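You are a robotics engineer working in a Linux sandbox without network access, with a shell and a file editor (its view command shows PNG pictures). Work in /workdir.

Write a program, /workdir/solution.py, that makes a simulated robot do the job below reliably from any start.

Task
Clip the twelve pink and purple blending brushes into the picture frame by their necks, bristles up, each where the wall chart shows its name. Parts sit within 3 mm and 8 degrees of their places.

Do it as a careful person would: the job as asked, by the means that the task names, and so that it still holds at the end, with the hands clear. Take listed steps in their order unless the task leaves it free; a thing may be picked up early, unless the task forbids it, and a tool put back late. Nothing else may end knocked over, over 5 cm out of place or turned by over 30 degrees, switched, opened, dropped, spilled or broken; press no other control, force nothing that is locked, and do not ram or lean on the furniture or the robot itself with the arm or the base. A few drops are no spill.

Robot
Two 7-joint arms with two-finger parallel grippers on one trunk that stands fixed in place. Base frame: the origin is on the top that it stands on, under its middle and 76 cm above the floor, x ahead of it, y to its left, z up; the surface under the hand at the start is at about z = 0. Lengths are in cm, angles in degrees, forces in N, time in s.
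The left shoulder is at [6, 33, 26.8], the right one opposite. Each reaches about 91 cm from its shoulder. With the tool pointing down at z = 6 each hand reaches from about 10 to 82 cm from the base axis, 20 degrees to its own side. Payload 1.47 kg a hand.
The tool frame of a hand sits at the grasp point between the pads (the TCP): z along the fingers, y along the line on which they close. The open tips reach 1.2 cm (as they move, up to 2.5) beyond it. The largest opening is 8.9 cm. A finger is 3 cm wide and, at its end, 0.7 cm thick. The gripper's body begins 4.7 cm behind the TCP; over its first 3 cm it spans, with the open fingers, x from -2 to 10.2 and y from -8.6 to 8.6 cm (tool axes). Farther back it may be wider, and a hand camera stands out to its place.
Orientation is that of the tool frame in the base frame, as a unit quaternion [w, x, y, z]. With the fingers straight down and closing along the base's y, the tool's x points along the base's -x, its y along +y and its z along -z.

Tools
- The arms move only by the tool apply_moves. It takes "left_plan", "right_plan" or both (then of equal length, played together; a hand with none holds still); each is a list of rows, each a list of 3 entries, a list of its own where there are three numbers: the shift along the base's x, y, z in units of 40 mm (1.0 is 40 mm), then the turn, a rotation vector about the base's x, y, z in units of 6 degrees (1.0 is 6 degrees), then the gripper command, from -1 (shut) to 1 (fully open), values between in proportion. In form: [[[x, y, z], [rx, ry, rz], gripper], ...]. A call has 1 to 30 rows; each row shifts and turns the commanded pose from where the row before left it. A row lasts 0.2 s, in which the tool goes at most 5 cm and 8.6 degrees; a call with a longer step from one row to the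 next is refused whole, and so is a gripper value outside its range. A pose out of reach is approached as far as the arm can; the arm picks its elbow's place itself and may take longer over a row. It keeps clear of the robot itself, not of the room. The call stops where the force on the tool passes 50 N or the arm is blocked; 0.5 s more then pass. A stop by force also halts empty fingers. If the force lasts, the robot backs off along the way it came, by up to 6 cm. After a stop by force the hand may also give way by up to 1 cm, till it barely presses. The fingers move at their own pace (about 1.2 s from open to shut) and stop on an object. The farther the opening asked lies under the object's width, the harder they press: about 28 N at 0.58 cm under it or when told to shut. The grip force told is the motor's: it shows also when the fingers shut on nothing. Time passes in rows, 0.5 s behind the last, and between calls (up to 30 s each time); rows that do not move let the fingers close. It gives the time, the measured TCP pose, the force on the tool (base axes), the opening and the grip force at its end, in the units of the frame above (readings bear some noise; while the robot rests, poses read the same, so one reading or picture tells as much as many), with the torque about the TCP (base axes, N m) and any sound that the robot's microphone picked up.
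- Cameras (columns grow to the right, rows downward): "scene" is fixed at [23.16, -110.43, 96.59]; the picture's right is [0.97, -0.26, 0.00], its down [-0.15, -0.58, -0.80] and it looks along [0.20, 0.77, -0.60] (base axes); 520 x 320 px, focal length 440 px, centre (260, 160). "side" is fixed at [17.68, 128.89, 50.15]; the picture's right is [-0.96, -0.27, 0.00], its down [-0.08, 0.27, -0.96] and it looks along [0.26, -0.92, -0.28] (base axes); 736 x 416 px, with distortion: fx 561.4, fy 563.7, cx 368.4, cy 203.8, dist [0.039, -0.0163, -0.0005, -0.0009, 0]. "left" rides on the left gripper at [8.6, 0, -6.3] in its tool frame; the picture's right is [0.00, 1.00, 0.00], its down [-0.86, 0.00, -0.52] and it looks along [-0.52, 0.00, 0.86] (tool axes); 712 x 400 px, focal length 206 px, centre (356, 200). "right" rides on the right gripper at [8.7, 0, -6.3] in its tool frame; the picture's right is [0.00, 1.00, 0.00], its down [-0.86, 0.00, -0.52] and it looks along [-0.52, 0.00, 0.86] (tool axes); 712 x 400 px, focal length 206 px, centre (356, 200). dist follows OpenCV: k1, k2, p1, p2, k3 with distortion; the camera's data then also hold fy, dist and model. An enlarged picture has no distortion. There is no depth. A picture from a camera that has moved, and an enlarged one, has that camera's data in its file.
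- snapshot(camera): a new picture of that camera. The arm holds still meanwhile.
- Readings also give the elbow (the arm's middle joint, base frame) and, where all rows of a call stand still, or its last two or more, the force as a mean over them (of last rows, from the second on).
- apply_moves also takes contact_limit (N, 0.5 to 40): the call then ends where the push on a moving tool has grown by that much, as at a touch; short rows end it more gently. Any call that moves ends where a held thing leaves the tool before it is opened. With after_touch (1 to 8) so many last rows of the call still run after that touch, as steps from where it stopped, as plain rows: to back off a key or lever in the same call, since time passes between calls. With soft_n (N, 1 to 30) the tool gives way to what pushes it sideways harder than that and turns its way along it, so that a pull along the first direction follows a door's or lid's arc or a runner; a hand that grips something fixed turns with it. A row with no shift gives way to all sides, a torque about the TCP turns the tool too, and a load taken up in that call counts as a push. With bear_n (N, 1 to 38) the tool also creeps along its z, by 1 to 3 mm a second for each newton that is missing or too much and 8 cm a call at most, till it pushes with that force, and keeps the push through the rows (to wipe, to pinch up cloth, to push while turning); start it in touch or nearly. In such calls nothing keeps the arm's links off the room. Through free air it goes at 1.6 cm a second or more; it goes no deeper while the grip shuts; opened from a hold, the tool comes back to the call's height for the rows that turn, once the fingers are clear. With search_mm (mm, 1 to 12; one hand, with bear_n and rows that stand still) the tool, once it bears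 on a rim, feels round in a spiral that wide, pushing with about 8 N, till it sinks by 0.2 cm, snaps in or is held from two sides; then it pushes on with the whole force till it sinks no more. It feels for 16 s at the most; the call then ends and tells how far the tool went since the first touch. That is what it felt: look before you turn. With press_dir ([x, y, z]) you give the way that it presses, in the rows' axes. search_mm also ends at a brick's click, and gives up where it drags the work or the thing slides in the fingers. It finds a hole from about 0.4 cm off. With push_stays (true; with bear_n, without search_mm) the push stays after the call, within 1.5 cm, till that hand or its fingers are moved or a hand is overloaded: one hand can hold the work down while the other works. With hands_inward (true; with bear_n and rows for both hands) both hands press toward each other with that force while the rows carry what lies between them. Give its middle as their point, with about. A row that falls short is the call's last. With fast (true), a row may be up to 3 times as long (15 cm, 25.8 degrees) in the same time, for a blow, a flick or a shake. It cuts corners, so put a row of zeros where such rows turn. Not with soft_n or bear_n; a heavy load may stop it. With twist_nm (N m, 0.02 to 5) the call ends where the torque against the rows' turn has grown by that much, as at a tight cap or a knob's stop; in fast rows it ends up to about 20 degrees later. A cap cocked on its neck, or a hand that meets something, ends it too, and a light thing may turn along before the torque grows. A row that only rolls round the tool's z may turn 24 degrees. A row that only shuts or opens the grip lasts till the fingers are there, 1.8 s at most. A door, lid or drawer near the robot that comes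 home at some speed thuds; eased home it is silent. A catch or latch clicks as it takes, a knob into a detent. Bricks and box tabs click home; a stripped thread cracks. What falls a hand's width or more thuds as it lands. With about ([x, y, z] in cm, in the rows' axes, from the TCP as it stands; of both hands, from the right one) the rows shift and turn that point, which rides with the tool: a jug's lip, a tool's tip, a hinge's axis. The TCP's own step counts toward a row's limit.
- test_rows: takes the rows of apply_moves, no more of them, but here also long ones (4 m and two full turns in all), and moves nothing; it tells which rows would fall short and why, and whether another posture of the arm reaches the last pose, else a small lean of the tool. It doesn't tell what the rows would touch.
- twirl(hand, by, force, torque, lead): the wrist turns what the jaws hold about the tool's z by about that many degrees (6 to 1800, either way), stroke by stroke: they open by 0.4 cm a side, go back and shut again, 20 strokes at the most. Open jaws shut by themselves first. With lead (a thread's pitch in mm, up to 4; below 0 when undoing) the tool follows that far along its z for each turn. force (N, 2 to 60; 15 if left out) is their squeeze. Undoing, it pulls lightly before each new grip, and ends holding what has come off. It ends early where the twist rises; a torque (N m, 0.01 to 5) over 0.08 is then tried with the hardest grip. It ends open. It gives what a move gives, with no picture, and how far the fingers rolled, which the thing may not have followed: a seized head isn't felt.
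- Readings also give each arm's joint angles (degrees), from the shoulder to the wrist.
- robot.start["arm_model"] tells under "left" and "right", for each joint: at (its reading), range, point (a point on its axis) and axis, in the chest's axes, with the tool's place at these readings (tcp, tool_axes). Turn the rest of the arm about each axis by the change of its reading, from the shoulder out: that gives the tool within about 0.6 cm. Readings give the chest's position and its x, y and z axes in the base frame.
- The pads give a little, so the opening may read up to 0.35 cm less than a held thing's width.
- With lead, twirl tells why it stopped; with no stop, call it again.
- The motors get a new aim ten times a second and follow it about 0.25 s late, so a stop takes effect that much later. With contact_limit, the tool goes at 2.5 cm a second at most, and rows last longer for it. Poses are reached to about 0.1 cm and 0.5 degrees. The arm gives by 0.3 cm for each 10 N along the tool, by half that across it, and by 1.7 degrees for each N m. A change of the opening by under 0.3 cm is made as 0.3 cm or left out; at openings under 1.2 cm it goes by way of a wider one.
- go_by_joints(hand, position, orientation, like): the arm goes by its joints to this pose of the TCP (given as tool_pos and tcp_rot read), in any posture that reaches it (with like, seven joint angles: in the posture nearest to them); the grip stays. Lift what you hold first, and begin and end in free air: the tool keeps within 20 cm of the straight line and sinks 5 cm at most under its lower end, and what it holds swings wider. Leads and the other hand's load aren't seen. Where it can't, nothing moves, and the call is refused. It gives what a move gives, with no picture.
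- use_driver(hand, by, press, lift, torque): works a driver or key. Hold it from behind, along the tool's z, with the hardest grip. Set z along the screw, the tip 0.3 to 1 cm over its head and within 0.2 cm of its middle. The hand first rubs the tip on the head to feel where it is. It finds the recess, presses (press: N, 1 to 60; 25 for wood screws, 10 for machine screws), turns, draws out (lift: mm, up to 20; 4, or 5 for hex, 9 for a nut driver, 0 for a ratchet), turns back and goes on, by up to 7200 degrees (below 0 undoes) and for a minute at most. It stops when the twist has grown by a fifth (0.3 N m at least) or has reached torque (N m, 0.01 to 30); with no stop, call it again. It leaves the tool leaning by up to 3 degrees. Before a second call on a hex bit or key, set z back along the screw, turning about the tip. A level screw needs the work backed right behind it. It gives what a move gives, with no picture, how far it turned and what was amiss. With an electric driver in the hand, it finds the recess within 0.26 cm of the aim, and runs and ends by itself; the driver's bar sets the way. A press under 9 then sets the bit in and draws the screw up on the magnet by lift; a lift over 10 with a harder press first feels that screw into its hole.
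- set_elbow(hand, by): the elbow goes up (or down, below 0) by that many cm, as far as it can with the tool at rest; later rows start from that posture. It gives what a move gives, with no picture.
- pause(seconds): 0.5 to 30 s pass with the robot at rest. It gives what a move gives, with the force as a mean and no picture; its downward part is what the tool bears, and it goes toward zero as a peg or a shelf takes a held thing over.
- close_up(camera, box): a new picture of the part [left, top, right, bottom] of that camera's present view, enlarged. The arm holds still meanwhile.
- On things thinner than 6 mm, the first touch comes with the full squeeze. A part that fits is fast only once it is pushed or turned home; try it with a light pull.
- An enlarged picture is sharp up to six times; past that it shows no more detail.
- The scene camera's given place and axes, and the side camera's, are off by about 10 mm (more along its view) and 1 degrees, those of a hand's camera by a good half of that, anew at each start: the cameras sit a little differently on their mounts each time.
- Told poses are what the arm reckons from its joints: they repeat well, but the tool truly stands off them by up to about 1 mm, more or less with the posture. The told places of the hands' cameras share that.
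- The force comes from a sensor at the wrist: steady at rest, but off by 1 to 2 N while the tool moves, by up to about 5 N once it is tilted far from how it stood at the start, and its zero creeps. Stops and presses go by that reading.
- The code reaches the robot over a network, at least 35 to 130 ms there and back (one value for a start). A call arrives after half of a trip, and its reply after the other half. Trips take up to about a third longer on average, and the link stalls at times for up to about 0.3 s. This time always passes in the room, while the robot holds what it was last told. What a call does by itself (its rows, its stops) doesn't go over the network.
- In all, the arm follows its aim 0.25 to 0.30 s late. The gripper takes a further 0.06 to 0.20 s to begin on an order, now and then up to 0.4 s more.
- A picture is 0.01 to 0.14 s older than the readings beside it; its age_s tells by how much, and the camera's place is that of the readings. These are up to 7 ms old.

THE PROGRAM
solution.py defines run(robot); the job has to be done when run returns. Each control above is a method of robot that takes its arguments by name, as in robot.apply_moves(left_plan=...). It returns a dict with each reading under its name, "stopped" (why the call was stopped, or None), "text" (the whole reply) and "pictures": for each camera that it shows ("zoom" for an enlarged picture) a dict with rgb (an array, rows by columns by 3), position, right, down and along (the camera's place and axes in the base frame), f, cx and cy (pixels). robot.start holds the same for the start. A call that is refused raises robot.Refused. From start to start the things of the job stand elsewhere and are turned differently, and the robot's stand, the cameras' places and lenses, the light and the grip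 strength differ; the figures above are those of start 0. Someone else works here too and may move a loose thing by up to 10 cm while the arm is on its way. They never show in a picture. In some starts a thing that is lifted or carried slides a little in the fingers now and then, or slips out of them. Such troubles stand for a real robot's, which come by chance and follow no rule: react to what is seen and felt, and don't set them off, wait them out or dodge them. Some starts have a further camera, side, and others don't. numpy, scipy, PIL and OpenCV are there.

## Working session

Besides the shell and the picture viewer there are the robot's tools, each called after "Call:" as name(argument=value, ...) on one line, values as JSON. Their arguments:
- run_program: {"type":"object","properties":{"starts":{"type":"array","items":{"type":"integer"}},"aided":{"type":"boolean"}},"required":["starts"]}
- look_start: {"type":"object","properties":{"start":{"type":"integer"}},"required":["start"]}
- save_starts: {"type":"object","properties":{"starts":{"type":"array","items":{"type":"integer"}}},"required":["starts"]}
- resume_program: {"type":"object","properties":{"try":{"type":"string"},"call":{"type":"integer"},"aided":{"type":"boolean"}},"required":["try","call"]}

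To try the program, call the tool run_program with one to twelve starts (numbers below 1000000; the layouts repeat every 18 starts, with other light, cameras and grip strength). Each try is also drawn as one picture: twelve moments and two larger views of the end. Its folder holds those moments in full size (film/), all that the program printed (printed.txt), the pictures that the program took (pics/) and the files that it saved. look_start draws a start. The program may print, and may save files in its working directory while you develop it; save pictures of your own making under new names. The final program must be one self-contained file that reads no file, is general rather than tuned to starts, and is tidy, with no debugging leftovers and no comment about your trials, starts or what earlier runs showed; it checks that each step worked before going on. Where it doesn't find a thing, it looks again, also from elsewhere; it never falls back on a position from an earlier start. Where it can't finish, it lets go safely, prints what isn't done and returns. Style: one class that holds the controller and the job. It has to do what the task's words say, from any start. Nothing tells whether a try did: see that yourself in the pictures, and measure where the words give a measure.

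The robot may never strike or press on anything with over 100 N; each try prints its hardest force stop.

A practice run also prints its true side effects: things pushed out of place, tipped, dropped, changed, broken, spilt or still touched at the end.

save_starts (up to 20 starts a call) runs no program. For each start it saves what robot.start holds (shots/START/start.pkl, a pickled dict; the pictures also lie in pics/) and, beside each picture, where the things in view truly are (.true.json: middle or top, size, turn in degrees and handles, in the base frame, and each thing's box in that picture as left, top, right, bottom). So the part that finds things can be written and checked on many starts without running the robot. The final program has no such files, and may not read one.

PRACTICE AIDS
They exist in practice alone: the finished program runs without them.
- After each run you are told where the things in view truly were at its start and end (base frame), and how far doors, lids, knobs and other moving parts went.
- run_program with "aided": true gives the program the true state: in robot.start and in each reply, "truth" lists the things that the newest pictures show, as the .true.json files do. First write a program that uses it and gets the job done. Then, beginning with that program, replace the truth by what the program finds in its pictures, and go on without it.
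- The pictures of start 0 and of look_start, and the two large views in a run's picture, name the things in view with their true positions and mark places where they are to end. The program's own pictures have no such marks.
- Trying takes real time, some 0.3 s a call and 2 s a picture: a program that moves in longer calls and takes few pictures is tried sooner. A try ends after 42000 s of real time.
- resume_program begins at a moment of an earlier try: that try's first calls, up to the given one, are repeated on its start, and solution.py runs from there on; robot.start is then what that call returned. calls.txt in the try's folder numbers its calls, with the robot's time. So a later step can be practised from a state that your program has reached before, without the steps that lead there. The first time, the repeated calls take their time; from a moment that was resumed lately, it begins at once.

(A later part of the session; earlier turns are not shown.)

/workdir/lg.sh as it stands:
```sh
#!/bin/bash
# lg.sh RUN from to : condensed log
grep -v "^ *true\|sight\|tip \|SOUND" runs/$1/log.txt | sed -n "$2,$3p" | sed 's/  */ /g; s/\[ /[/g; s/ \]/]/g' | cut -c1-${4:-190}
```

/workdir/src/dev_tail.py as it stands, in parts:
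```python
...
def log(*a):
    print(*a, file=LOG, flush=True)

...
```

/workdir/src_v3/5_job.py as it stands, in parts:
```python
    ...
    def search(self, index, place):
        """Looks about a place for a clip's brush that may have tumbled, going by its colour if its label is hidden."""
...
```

```bash
cd /workdir; ./lg.sh 023_start134 1 200 200 | grep -v "let go" | cut -c1-200
```

```text
 ELBOW 4.2 right [46. -5. 7. 131. -91. 48. -60.] [46. -5. 7. 131. -91. 48. -61.]
 ELBOW 20.7 right [43. -68. -33. 181. -45. 57. 50.] [43. -68. -33. 181. -45. 57. 50.]
 ELBOW 26.1 right [66. -60. -51. 158. -44. 74. -22.] [19. -39. -9. 162. -6. 57. -54.]
 ELBOW 46.6 left [43. -68. -33. 181. -45. 56. 50.] [43. -68. -33. 181. -45. 56. 50.]
 ELBOW 52.1 left [66. -59. -51. 158. -44. 74. -21.] [16. -38. -6. 162. -4. 57. -56.]
 119s v38 take left [37.3 35.44 0.58 -1.29 0. 0.] (-3.5, 180, 0) op 1.84 q 0.61
143s [168] v45 FILL 0 True frame [45.01 4.17 0.9 -0.27 0. 0.]
 155s v47 take left [37.65 31.75 0.58 7.42 0. 0.] (-3.0, 180, 0) op 1.89 q 0.65
177s [241] v51 FILL 1 True frame [45.07 4.21 0.9 -0.27 0. 0.]
 190s v53 take left [36.43 27.5 0.58 348.99 0. 0.] (-3.5, 180, 0) op 1.84 q 0.7
209s [320] v57 FILL 2 True frame [45.13 4.21 0.9 -0.27 0. 0.]
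 241s v60 take left [19.26 38.98 0.58 328.19 0. -0.] (1.0, 180, -20) op 0.97 q 0.78
 INJECT 251.7 6 [38.44 32.04 9.01 17.9 10.4 -58.9]
 252s v60 TROUBLE the brush slipped (injected)
 257s v63 examine [38.44 32.04] 14 []
 273s v66 examine [31.61 33.3] 3 [([31.5, 33.2, 0.6, 44.6, -0.0, 6.8], 0.76)]
278s [483] v69 search(6, [38.44 32.04]) -> B[31.62 33.3 0.58 44.43 -0. -0.]
 287s v70 take left [31.63 33.21 0.58 44.54 -0. -0.] (-3.5, 180, 0) op 1.84 q 0.74
306s [552] v74 FILL 6 True frame [45.33 4.34 0.9 0.11 0. 0.]
324s [570] v79 check_all() -> None
 352s v82 take right [32.54 -17.9 0.58 8.42 0. 0.] (1.0, 180, 0) op 1.03 q 0.66
 INJECT 362.6 3 [51.97 -19.74 9. 0.18 0.37 -58.01]
 363s v82 TROUBLE the brush slipped (injected)
 368s v85 examine [51.97 -19.74] 14 [([48.1, -25.4, 1.0, -34.7, -0.9, -84.0], 0.63)]
 393s v88 examine [48.12 -25.37] 3 [([48.1, -25.4, 1.0, -34.6, -1.2, -80.2], 0.65)]
393s [753] v88 search(3, [51.97 -19.74]) -> B[48.12 -25.36 1.05 -34.61 -1.18 -80.22]
 405s v89 TROUBLE the fingers did not get the brush
 412s v92 examine [48.03 -25.33] 14 [([48.1, -25.4, 0.9, -34.7, -1.1, -77.1], 0.64), ([33.8, -21.0, 0.4, -5.2, -2.6, 0.8], 0.56)]
 434s v95 examine [48.14 -25.38] 3 [([48.1, -25.4, 1.1, -34.7, -1.2, -80.5], 0.63)]
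434s [889] v95 search(3, [48.03 -25.33]) -> B[48.13 -25.37 1.1 -34.65 -1.18 -80.45]
 447s v96 TROUBLE the fingers did not get the brush
 454s v99 examine [48.09 -25.38] 14 [([48.1, -25.4, 0.9, -34.7, -1.6, -80.8], 0.63), ([33.8, -21.1, 0.7, -7.3, -2.7, -20.7], 0.43)]
 474s v102 examine [48.13 -25.37] 3 [([48.1, -25.4, 1.1, -34.7, -1.1, -79.3], 0.56)]
474s [1019] v102 search(3, [48.09 -25.38]) -> B[48.13 -25.38 1.05 -34.7 -1.12 -79.34]
 hold right (1.8, 180, 0) held [1.69 0. -1.64 180. 0.39 -90.] op 0.55
 485s v103 take right [48.14 -25.33 1.05 -34.74 -1.12 -79.34] (1.8, 180, 0) op 0.55 q 0.68
 hold left (-3.5, 180, 0) held [-3.55 0. -1.63 180. -0. 0.] op 1.84
509s [1090] v103 pass_over(right) -> None
 544s v108 take left [37.77 32.03 0.58 19.88 0. 0.] (-3.5, 180, 0) op 1.89 q 0.67
565s [1212] v112 FILL 3 True frame [45.83 4.49 0.9 0.21 0. 0.]
586s [1237] v118 check_all() -> None
 615s v121 take right [34.23 -20.99 0.58 356.33 -0. -0.] (-3.5, 180, 0) op 1.91 q 0.69
 MISS seat right [50.5 -1.9 3.7 -179.1 -3.6 0.2] [50.6 -2.5 3.6 -179.7 -3.8 0.6] [15. 33. 21. 108. -13. 46. 42.] clock: 631.1 left_tool_pos: [56.68, 19.24, 4.19] left_tcp_rot: [0.08, 0.701, 0.705, -0.
 635s v125 TROUBLE the brush does not sit in its place
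 646s v128 examine [53.55 -3.01] 14 [([53.9, 6.1, 1.5, -0.6, -2.9, 1.4], 0.51)]
 675s v131 examine [53.66 -3.03] 3 [([53.6, -3.1, 1.5, -4.7, -0.3, -4.6], 0.55)]
680s [1436] v133 search(4, [53.55 -3.01]) -> B[53.59 -2.97 1.48 355.14 0. 0.]
 709s v135 take right [53.78 -3.18 1.48 355.32 0. -0.] (-3.5, 180, 0) op 1.84 q 0.56
716s [1516] v138 FILL 4 True frame [46.28 4.44 0.9 0.22 0. 0.]
743s [1545] v145 check_all() -> None
 768s v149 take right [32.79 -24.42 0.58 358.38 0. -0.] (-3.5, 180, 0) op 1.89 q 0.62
 INJECT 779.5 5 [36.13 -23.88 9.07 -0.12 0.19 -64.03]
 780s v149 TROUBLE the brush slipped (injected)
 786s v152 examine [36.13 -23.88] 14 [([31.3, -26.5, 2.4, 5.1, -15.1, 126.8], 0.4)]
 807s v155 examine [34.77 -25.26] 3 [([34.8, -25.3, 0.6, 0.6, 0.9, -1.3], 0.65), ([31.5, -27.5, 0.5, -2.5, 0.9, -9.7], 0.53)]
817s [1784] v158 search(5, [36.13 -23.88]) -> B[34.86 -25.23 0.58 0.89 -0. 0.]
 826s v159 take right [34.79 -25.25 0.58 0.6 0. 0.] (5.62, 180, 20) op 2.32 q 0.0
 847s v162 take right [36.06 -22.03 0.58 0.02 0. 0.] (-3.5, 180, 0) op 1.84 q 0.69
873s [1994] v170 FILL 5 True frame [46.39 4.47 0.9 0.11 0. 0.]
900s [2024] v178 check_all() -> None
 937s v181 take right [18.16 -28.43 0.58 81.77 -0. -0.] (5.62, 180, -20) op 2.28 q 0.67
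 960s v184 take right [36.16 -21.92 0.58 359.03 -0. -0.] (-3.5, 180, 0) op 1.89 q 0.89
980s [2290] v188 FILL 7 True frame [46.44 4.47 0.9 -0.03 0. 0.]
 992s v190 take right [31.5 -27.52 0.58 357.68 0. -0.] (-3.5, 180, 0) op 1.84 q 0.71
1012s [2426] v194 FILL 8 True frame [46.46 4.45 0.9 -0.03 0. 0.]
 1025s v196 take right [33.01 -30.34 0.58 4.29 0. 0.] (1.0, 180, 0) op 0.99 q 0.61
 1050s v201 take right [36.09 -22.19 0.58 0.39 0. 0.] (-3.5, 180, 0) op 1.84 q 0.83
1070s [2690] v205 FILL 9 True frame [46.44 4.43 0.9 -0.03 0. 0.]
 1082s v207 take right [39. -39.27 0.58 33.1 -0. -0.] (-3.5, 180, 0) op 1.84 q 0.87
1108s [2873] v214 FILL 10 True frame [46.48 4.41 0.9 -0.03 0. 0.]
 1120s v216 take right [32.3 -32.97 0.58 3.85 -0. 0.] (-3.5, 180, 0) op 1.89 q 0.63
1140s [3031] v220 FILL 11 True frame [46.46 4.41 0.9 -0.03 0. 0.]
1176s [3067] v233 check_all() -> None
mount {'left': array([-0.09, -0.06, 1.19, -0.14, 0.15, 0.03]), 'right': array([0.12, 0.45, -1.86, -0.57, -0.06, 0.4])} frame [46.43 4.36 0.9 -0.16 0. 0.]
clips [57.2 14.69 2.84 57.18 10.21 0.84 57.25 5.77 0.34 57.22 1.11 -1.66 57.25 -2.35 -0.66 57.08 -6.01 -0.66 41.91 13.65 -0.16 42.03 9.69 -1.66 41.97 5.77 0.34 42.08 1.83 0.84 42.14 -1.83 2.34 41.86 -
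loose [37.08 39.32 0.58 357.83 -0. -0.] 0.61 None
```

```bash
cd /workdir; for r in 023_start127 023_start131 023_start137; do echo == $r; ./lg.sh $r 1 400 170 | grep -A9 "INJECT" | grep -v "examine\|^--" | cut -c1-170; grep -h "MISS\|BY JOINTS\|SHORT" runs/$r/log.txt | sed 's/  */ /g; s/\[ /[/g; s/ \]/]/g' | cut -c1-200 | head -6; done
```

```text
== 023_start127
 INJECT 256.9 6 [36.03 45.93 9.16 -0.05 -0.26 65.5]
 257s v60 TROUBLE the brush slipped (injected)
280s [496] v66 search(6, [36.03 45.93]) -> B[31.38 47.21 1.08 -6.33 -1.86 -103.4]
 hold left (-4.2, 180, 0) held [-4.24 0. -1.74 180. 0.32 -90.] op 1.08
 297s v67 take left [31.39 47.23 1.08 -6.37 -1.86 -103.4] (-4.2, 180, 0) op 1.08 q 0.69
 hold right (0.5, 180, 0) held [0.5 0. -1.71 180. -0.13 180.] op 1.2
323s [564] v67 pass_over(left) -> None
 hold left (-4.0, 180, 0) held [-4.01 0. -1.69 180. 0.29 0.] op 1.84
 INJECT 519.5 4 [33.99 -8.34 8.76 0.48 -0.02 51.85]
 520s v95 TROUBLE the brush slipped (injected)
562s [1143] v103 search(4, [33.99 -8.34]) -> B[30.04 -6.85 0.58 354.51 -0. 0.]
 571s v104 take right [30.18 -6.93 0.58 354.3 0. 0.] (1.8, 180, 0) op 0.84 q 0.54
 let go right [32.07 -9.95 0.61 -0.11 -0.11 -0.01] [38. 5. 2. 152. -1. 24. 40.]
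 590s v107 take right [32.04 -10.06 0.58 0.02 0. 0.] (-3.5, 180, 0) op 1.84 q 0.73
 let go right [53.74 8.04 1.53 -0.29 0.21 0.] [40. 39. 4. 95. -4. 46. 45.]
609s [1293] v111 FILL 4 True frame [45.95 14.51 0.9 0.45 0. 0.]
 INJECT 783.1 9 [33.99 -19.91 8.82 0.04 -0.17 -57.14]
 783s v142 TROUBLE the brush slipped (injected)
810s [2032] v148 search(9, [33.99 -19.91]) -> B[29.96 -20.52 1.17 -2.57 -7.1 175.31]
 hold right (1.8, 180, 0) held [1.71 0. -1.84 180. 0.01 180.] op 0.84
 824s v149 take right [29.96 -20.5 1.17 -2.54 -7.1 175.31] (1.8, 180, 0) op 0.84 q 0.61
 hold left (-3.5, 180, 0) held [-3.56 0. -1.71 180. -0.01 0.] op 1.84
851s [2132] v149 pass_over(right) -> None
 SHORT lay_down left [42. 16. 20. -180. 0. 0.] [42. -9. 3. -180. -0. 0.] left hand would fall short: row 2, 3, 4 (row 2: the arm would meet the other arm; short by 2.9 cm
 SHORT lay_down left [42. 16. 20. -180. 0. 0.] [42. -9. 3. -180. -0. 0.] left hand would fall short: row 2, 3, 4 (row 2: the arm would meet the other arm; short by 2.9 cm and 0.0 degrees; no clear pos
== 023_start131
 INJECT 246.9 6 [33.29 22.67 9.38 20.41 -0.19 69.83]
 247s v57 TROUBLE the brush slipped (injected)
271s [462] v66 search(6, [33.29 22.67]) -> B[35.05 24.19 0.58 25.95 -0. -0.]
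 281s v67 take left [34.98 24.13 0.58 25.82 -0. 0.] (-3.5, 180, 0) op 1.83 q 0.0
 let go left [37.9 3.66 1.49 -0.06 0.1 0.09] [33. 10. 12. 142. -4. 29. 49.]
299s [534] v71 FILL 6 True frame [45.54 -5.81 0.9 0.17 0. 0.]
319s [553] v76 check_all() -> None
 350s v79 take right [32.56 -27.95 0.58 8.58 0. 0.] (1.0, 180, 0) op 1.05 q 0.48
 INJECT 953.9 9 [37.39 -32.63 9.25 -44.89 -0.31 67.3]
 954s v177 TROUBLE the brush slipped (injected)
989s [2296] v185 search(9, [37.39 -32.63]) -> B[40.72 -27.82 0.58 350.01 0. 0.]
 998s v186 take right [40.57 -27.84 0.58 350.04 0. 0.] (1.0, 180, 0) op 1.05 q 0.73
 let go right [49.95 -30.96 0.56 0.23 0.23 -0.28] [13. 17. -10. 133. 5. 29. -1.]
 1018s v189 take right [50.05 -31.04 0.58 0.66 0. 0.] (-3.5, 180, 0) op 1.89 q 0.74
 let go right [39.27 -8.54 1.53 -0.19 0.17 0.12] [29. 7. 10. 146. -3. 27. 41.]
1037s [2515] v193 FILL 9 True frame [46.66 -6.2 0.9 -0.14 0. 0.]
 INJECT 1157.3 11 [36.64 -39.34 9.27 -20.34 -0.01 69.87]
 1157s v216 TROUBLE the brush slipped (injected)
1179s [3031] v222 search(11, [36.64 -39.34]) -> B[31.69 -34.05 1.09 20.84 -7.4 170.26]
 hold right (0.0, 180, 0) held [0.04 0. -1.8 180. 0.07 180.] op 1.4
 1191s v223 take right [31.67 -34.02 1.09 20.79 -7.4 170.26] (0.0, 180, 0) op 1.4 q 0.71
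 hold left (-4.5, 180, 0) held [-4.55 0. -1.66 180. -0.23 0.] op 1.83
1222s [3122] v223 pass_over(right) -> None
 SHORT lay_down left [42. 16. 20. 180. 0. -0.] [28. -29. 3. 160. -0. 0.] left hand would fall short: row 2, 3, 4 (row 2: the arm would meet the other arm; short by 20.2 c
 SHORT lay_down left [42. 16. 20. 180. 0. -0.] [28. -29. 3. 160. -0. 0.] left hand would fall short: row 2, 3, 4 (row 2: the arm would meet the other arm; short by 20.2 cm and 8.0 degrees; another pos
 SHORT lay_down left [42. 16. 20. 180. 0. -0.] [35. -18. 3. 179. -0. 0.] left hand would fall short: row 2, 3, 4 (row 2: the arm would meet the other arm; short by 9.1 cm and 0.0 degrees; no clear pos
== 023_start137
 INJECT 242.3 6 [41.82 33.21 9.67 10.35 12.66 -45.57]
 242s v58 TROUBLE the brush slipped (injected)
 ELBOW 264.6 left [23. -57. -34. 181. -42. 42. 25.] [23. -57. -34. 181. -42. 42. 25.]
267s [489] v64 search(6, [41.82 33.21]) -> B[43.33 30.76 0.98 7.97 -0.04 58.71]
 hold left (0.0, 180, 0) held [-0.04 0. -1.77 180. 0.19 90.] op 0.85
 278s v65 take left [43.39 30.75 0.98 7.77 -0.04 58.71] (0.0, 180, 0) op 0.85 q 0.62
 hold right (-4.5, 180, 0) held [-4.48 0. -1.72 180. 0.01 0.] op 1.85
302s [546] v65 pass_over(left) -> None
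 INJECT 432.9 3 [46.07 -26.88 9.21 -0.44 -0.29 -64.37]
 433s v81 TROUBLE the brush slipped (injected)
 ELBOW 463.9 right [47. -65. -52. 178. -61. 55. 39.] [25. -52. -25. 181. -32. 37. 19.]
466s [897] v87 search(3, [46.07 -26.88]) -> B[43.24 -25.77 0.82 13.33 -5.81 178.11]
 hold right (0.0, 180, 0) held [-0.05 0. -1.93 180. 0.05 180.] op 1.45
 478s v88 take right [43.26 -25.74 0.83 13.28 -5.81 178.11] (0.0, 180, 0) op 1.45 q 0.62
 hold left (-4.5, 180, 0) held [-4.51 0. -1.73 180. -0.05 0.] op 1.85
505s [965] v88 pass_over(right) -> None
 INJECT 1326.8 10 [35.97 -40.39 8.71 -0.02 -0.34 53.26]
 1327s v206 TROUBLE the brush slipped (injected)
 ELBOW 1329.8 right [137. 67. -135. 169. 52. 63. -38.] [166. 53. -164. 173. 20. 45. -14.]
 ELBOW 1350.2 right [151. 62. -137. 176. 47. 58. -32.] [172. 53. -164. 178. 18. 46. -12.]
1355s [3246] v212 search(10, [35.97 -40.39]) -> B[31.24 -38.66 1.03 10.42 -6.81 178.42]
 hold right (5.62, 180, 0) held [5.58 0. -1.79 180. -0.02 178.47] op 2.27
 1369s v213 take right [31.18 -38.72 1.02 10.49 -6.81 178.42] (5.62, 180, 0) op 2.27 q 0.32
 hold left (-3.5, 180, 0) held [-3.5 0. -1.75 180. 0.51 0.] op 1.85
 SHORT lay_down right [42. -16. 20. 180. 0. -0.] [30. 26. 3. -160. 0. 0.] right hand would fall short: row 2, 3, 4 (row 2: the arm would meet the other arm; short by 16.5 cm and 7.0 degrees; another p
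 SHORT lay_down right [42. -16. 20. 180. 0. -0.] [30. 25. 3. 160. 0. 0.] right hand would fall short: row 2, 3, 4 (row 2: the arm would meet the other arm; short by 14.1 cm and 6.0 degrees; another po
 SHORT lay_down right [15. -41. 9. -94. 35. -0.] [48. -48. 3. -0. 35. -0.] right hand would fall short: row 4, 5 (row 4: joint 4 at its end (1 is at the shoulder); short by 3.2 cm and 45.0 degrees; an
 SHORT lay_down left [42. 16. 20. 180. -0. -0.] [42. -24. 3. -180. 1. 0.] left hand would fall short: row 2, 3, 4 (row 2: the arm would meet the other arm; short by 17.9 cm and 0.0 degrees; no clear p
 SHORT lay_down left [42. 16. 20. 180. -0. -0.] [35. -27. 3. -160. 1. 0.] left hand would fall short: row 2, 3, 4 (row 2: the arm would meet the other arm; short by 20.5 cm and 9.0 degrees; another po
 SHORT lay_down left [42. 16. 20. 180. -0. -0.] [31. -29. 3. -160. 1. 0.] left hand would fall short: row 2, 3, 4 (row 2: the arm would meet the other arm; short by 23.1 cm and 10.0 degrees; another p
```

```bash
cd /workdir; grep -A14 "615s v121 take" runs/023_start134/log.txt | sed 's/  */ /g; s/\[ /[/g; s/ \]/]/g' | cut -c1-220; echo; grep -h " tip " runs/02[13]*/log.txt runs/019*/log.txt | awk '{print $2}' | sort -n | tr '\n' ' '; cat > t24.py <<'EOF'
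import glob,re,numpy as np
rows=[]
for f in sorted(glob.glob('runs/0[12]*/log.txt')):
    if int(f[5:8])<19: continue
    L=open(f).read().split('\n')
    for i,l in enumerate(L):
        m=re.search(r' tip (\S+) F .* tool \[\s*(\S+)\s+(\S+)',l)
        if not m: continue
        seg=[]
        for k in L[i+1:i+18]:
            if ' tip ' in k or 'take' in k: break
            seg.append(k)
            if 'FILL' in k or 'TROUBLE' in k: break
        s=[[float(x) for x in re.search(r'sight \[([^\]]*)\]',k).group(1).split()] for k in seg if 'sight [' in k]
        if len(s)<2 or s[0][2]>0.17: continue
        tr=[re.search(r'true\s+\[([^\]]*)\]',k).group(1).split() for k in seg if re.search(r'true\s+\[',k)]
        if s[1][1]<-0.2 or abs(float(m.group(1)))>1.8: print(f[5:-8],m.group(2),m.group(3),'tip',m.group(1),s[:2],len(s),[(t[2],t[4]) for t in tr[:2]])
        rows.append((float(m.group(1)),s[0][2],s[1][1],len(s)))
rows=np.array(rows); print(len(rows),rows.mean(0),rows.std(0))
EOF
python t24.py
```

```text
 615s v121 take right [34.23 -20.99 0.58 356.33 -0. -0.] (-3.5, 180, 0) op 1.91 q 0.69
 true take [33.7 -21. 1.2 -5. 0.] seen-true [0.53 0.01 -0. 1.33]
 sight [-0.26 -2.71 3.06 -1.62] frame+ [0.3 -0.04] held [-3.42 0.1 -2.18 178.39 0.02 0.34] op 1.91 F [0.3, 0.2, 0.0] Fh [-6.1, 1.7, 18.0] q [0.66 0.41]
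 true [53.1 -4.6 5.1 -1. 0.] seen-true [0.44 0.02 0.06 -0.72]
 tip -3.63 F [-0.1, -0.4, 2.0] tool [50.46 -1.89 3.92 -178.28 0.23 0.23] q [16. 31. 20. 111. -16. 41. 44.]
 sight [0.08 -1.81 0.06 0.69] frame+ [-0.04 0.] held [-3.41 0.11 -1.96 179.08 -3.61 0.3] op 1.91 F [0.4, 0.2, 0.1] Fh [-6.3, 1.8, 18.1] q [0.54 0.49]
 true [53.4 -3.8 2.2 1. 1.] seen-true [0.44 0. -0.03 -0.41]
 MISS seat right [50.5 -1.9 3.7 -179.1 -3.6 0.2] [50.6 -2.5 3.6 -179.7 -3.8 0.6] [15. 33. 21. 108. -13. 46. 42.] clock: 631.1 left_tool_pos: [56.68, 19.24, 4.19] left_tcp_rot: [0.08, 0.701, 0.705, -0.072] left_force: [-5
 sight [0.11 -1.05 -0.03 -2.55] frame+ [0.04 0.12] held [-3.4 0.26 -1.96 176.98 -3.59 0.43] op 1.91 F [-0.1, -8.8, 3.2] Fh [-5.2, 2.5, 17.5] q [0.34 0.45]
 true [53.5 -2.7 2.2 -2. 1.] seen-true [0.42 -0.05 -0.12 -0.66]
 let go right [53.92 -2.75 1.46 -2.66 0.16 -0.33] [15. 33. 21. 108. -13. 46. 42.]
 sight [-0.28 -1.34 0. -4.57] frame+ [0.02 -0.08] held [-3.4 0.26 -1.96 176.98 -3.59 0.43] op 2.55 F [0.2, 0.1, 0.0] Fh [-5.2, 2.4, 17.6] q [0.68 0.54]
 true [53.6 -3. 2.1 -5. 0.] seen-true [-0.05 -0.01 0. 0.32]
 635s v125 TROUBLE the brush does not sit in its place
 646s v128 examine [53.55 -3.01] 14 [([53.9, 6.1, 1.5, -0.6, -2.9, 1.4], 0.51)]

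-3.73 -3.63 -3.29 -2.25 -1.99 -1.55 -1.39 -1.38 -1.21 -1.2 -1.12 -1.12 -0.95 -0.95 -0.95 -0.78 -0.77 -0.69 -0.69 -0.69 -0.68 -0.68 -0.65 -0.6 -0.6 -0.6 -0.6 -0.59 -0.51 -0.51 -0.51 -0.51 -0.43 -0.43 -0.43 -0.43 -0.41 -0.38 -0.38 -0.37 -0.34 -0.34 -0.34 -0.34 -0.34 -0.34 -0.34 -0.32 -0.28 -0.26 -0.26 -0.26 -0.26 -0.26 -0.26 -0.25 -0.25 -0.25 -0.25 -0.25 -0.25 -0.25 -0.25 -0.25 -0.25 -0.25 -0.25 -0.24 -0.18 -0.17 -0.17 -0.17 -0.17 -0.17 -0.17 -0.17 -0.17 -0.16 -0.14 -0.12 -0.09 -0.09 -0.08 -0.08 -0.08 -0.08 -0.08 -0.08 -0.08 -0.08 -0.03 0.0 0.0 0.0 0.0 0.0 0.01 0.01 0.01 0.01 0.01 0.01 0.01 0.01 0.02 0.09 0.09 0.09 0.09 0.09 0.09 0.09 0.09 0.09 0.09 0.1 0.15 0.17 0.18 0.18 0.18 0.18 0.18 0.18 0.18 0.18 0.18 0.18 0.19 0.25 0.26 0.27 0.27 0.27 0.27 0.27 0.27 0.27 0.27 0.27 0.29 0.34 0.35 0.35 0.35 0.35 0.35 0.37 0.39 0.43 0.44 0.44 0.44 0.44 0.52 0.53 0.57 0.61 0.61 0.61 0.66 0.78 0.78 0.86 0.94 0.96 1.3 019_start20 49.29 14.36 tip -0.68 [[-0.02, -1.88, 0.03, -0.72], [-0.08, -0.51, 0.01, -2.76]] 6 [('2.2', '1.'), ('2.2', '1.')]
019_start20 49.99 10.16 tip 0.66 [[-0.08, -1.83, 0.07, -0.18], [0.01, -0.53, 0.04, -2.39]] 7 [('2.2', '4.'), ('2.2', '4.')]
019_start54 49.78 10.07 tip -3.29 [[-0.33, -1.83, 0.08, -0.19], [0.11, 0.05, -0.01, -0.31]] 3 [('2.2', '0.'), ('2.2', '1.')]
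019_start54 49.58 5.75 tip -0.69 [[-0.05, -1.8, 0.06, -0.04], [-0.05, -0.52, 0.08, -1.39]] 7 [('2.2', '5.'), ('2.2', '5.')]
019_start54 34.3 13.72 tip 0.0 [[0.06, -1.9, 0.01, 0.46], [-0.07, -0.24, 0.02, -0.5]] 4 [('2.1', '0.'), ('2.1', '0.')]
019_start56 49.26 14.36 tip 0.78 [[-0.0, -1.81, 0.15, -1.0], [-0.03, -0.23, 0.1, -1.44]] 4 [('2.3', '1.'), ('2.1', '0.')]
019_start56 33.9 13.65 tip -0.26 [[0.01, -1.72, 0.01, -0.17], [-0.08, -0.52, 0.1, -0.12]] 4 [('2.1', '0.'), ('2.2', '4.')]
019_start57 49.55 19.51 tip -0.38 [[-0.01, -1.96, 0.1, -1.38], [-0.09, -0.45, -0.0, -2.92]] 7 [('2.1', '0.'), ('2.3', '1.')]
019_start58 49.33 14.41 tip -0.78 [[-0.05, -1.9, 0.07, -1.03], [-0.07, -0.66, 0.07, -2.62]] 6 [('2.2', '3.'), ('2.2', '4.')]
019_start58 34.9 9.95 tip -0.08 [[-0.05, -1.83, 0.12, 0.56], [0.15, -0.48, -0.08, -1.06]] 5 [('2.2', '3.'), ('2.1', '4.')]
019_start59 34.15 3.57 tip -0.77 [[-0.04, -1.94, 0.06, -0.01], [-0.14, -0.74, 0.11, -2.04]] 4 [('2.2', '6.'), ('2.2', '7.')]
021_start90 49.61 10.4 tip -2.25 [[-0.02, -1.82, 0.05, -0.72], [-0.01, -0.01, 0.01, -1.01]] 3 [('2.2', '1.'), ('2.1', '1.')]
021_start90 50.78 6.06 tip -3.73 [[-0.04, -1.89, 0.05, 0.08], [0.1, 0.0, 0.05, -0.29]] 3 [('2.2', '1.'), ('2.2', '1.')]
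021_start90 50.81 -1.97 tip 0.96 [[-0.01, -1.78, 0.13, 0.47], [0.1, -0.91, 0.06, -1.84]] 7 [('2.3', '7.'), ('2.2', '8.')]
021_start93 49.96 15.09 tip 0.94 [[-0.05, -1.74, 0.06, 0.01], [-0.03, -0.45, 0.06, -1.22]] 5 [('2.2', '5.'), ('2.2', '4.')]
021_start93 34.21 18.78 tip -0.08 [[-0.0, -1.7, 0.12, 0.5], [-0.05, -1.0, 0.14, -2.92]] 4 [('2.3', '9.'), ('2.2', '10.')]
023_start134 49.29 14.48 tip 0.09 [[0.1, -1.98, 0.01, -0.81], [-0.14, -0.44, -0.0, -2.36]] 6 [('2.2', '3.'), ('2.1', '3.')]
023_start134 50.46 -1.89 tip -3.63 [[0.08, -1.81, 0.06, 0.69], [0.11, -1.05, -0.03, -2.55]] 3 [('2.2', '1.'), ('2.2', '1.')]
023_start134 35.51 -1.71 tip 0.61 [[-0.02, -1.83, 0.07, -0.31], [0.0, -0.48, -0.03, -2.84]] 6 [('2.2', '5.'), ('2.1', '5.')]
023_start137 31.74 5.05 tip -1.38 [[0.12, -1.78, 0.14, 0.43], [-0.14, -0.33, -0.0, -0.28]] 6 [('2.2', '1.'), ('2.1', '1.')]
135 [-0.20888889  0.05985185 -0.08822222  3.39259259] [0.70828815 0.03977688 0.20608472 0.97446127]
```

```bash
cd /workdir; ls; wc -l src/*; cat build.py; cat ed.py
```

```text
base.txt
build.py
cal1.py
det1.py
det2.py
dev_base.py
dv.py
ed.py
geo.py
lg.sh
mod1.py
mont.py
pics
runs
shots
show.py
solution.py
src
src_v1
src_v2
src_v3
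st.py
start0
t1.py
t10.py
t11.py
t12.py
t13.py
t14.py
t15.py
t16.py
t17.py
t18.py
t19.py
t2.py
t20.py
t21.py
t22.py
t23.py
t24.py
t3.py
t4.py
t5.py
t6.py
t7.py
t8.py
t9.py
tmp
tv.py
  224 src/1_head.py
  147 src/2_control.py
  327 src/3_vision.py
  186 src/4_reading.py
  185 src/5_job.py
  409 src/6_handling.py
  129 src/dev_tail.py
    0 src/trace.txt
 1607 total
import sys,glob
src=''.join(open(f).read() for f in sorted(glob.glob('/workdir/src/[1-9]_*.py')))
if 'final' in sys.argv:
    src+='\n\ndef run(robot):\n    BrushRack(robot).run()\n'
else:
    src+='\nTRACE='+repr(open('/workdir/src/trace.txt').read().split())+open('/workdir/src/dev_tail.py').read()
    for a in sys.argv[1:]:
        if a.endswith('.py'): src+='\n'+open(a).read()
open('/workdir/solution.py','w').write(src); compile(src,'s','exec'); print(src.count('\n'),'lines')
import re
defined=set(re.findall(r'def (\w+)\(',src))|set(re.findall(r'\b(?:self|s)\.(\w+)(?:, self\.\w+)* = ',src))|set(re.findall(r', self\.(\w+) = ',src))
print('missing:',set(re.findall(r'self\.(\w+)',src))-defined)
import symtable,builtins
top=symtable.symtable(src,'s','exec'); names={x.get_name() for x in top.get_symbols() if x.is_assigned() or x.is_imported()}|set(dir(builtins))
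def walk(t):
    for x in t.get_symbols():
        if x.is_global() and x.is_referenced() and x.get_name() not in names: print('undefined',x.get_name(),t.get_name())
    for c in t.get_children(): walk(c)
walk(top)
def sub(f,a,b,n=1):
    t=open(f).read(); assert t.count(a)>=1,(f,a)
    if n==1: assert t.count(a)==1,(f,a,t.count(a))
    open(f,'w').write(t.replace(a,b))
def between(f,a,b,new):
    t=open(f).read(); i=t.index(a); j=t.index(b,i) if b else len(t); open(f,'w').write(t[:i]+new+t[j:])
H,C,V,R,J,K='src/1_head.py','src/2_control.py','src/3_vision.py','src/4_reading.py','src/5_job.py','src/6_handling.py'
```

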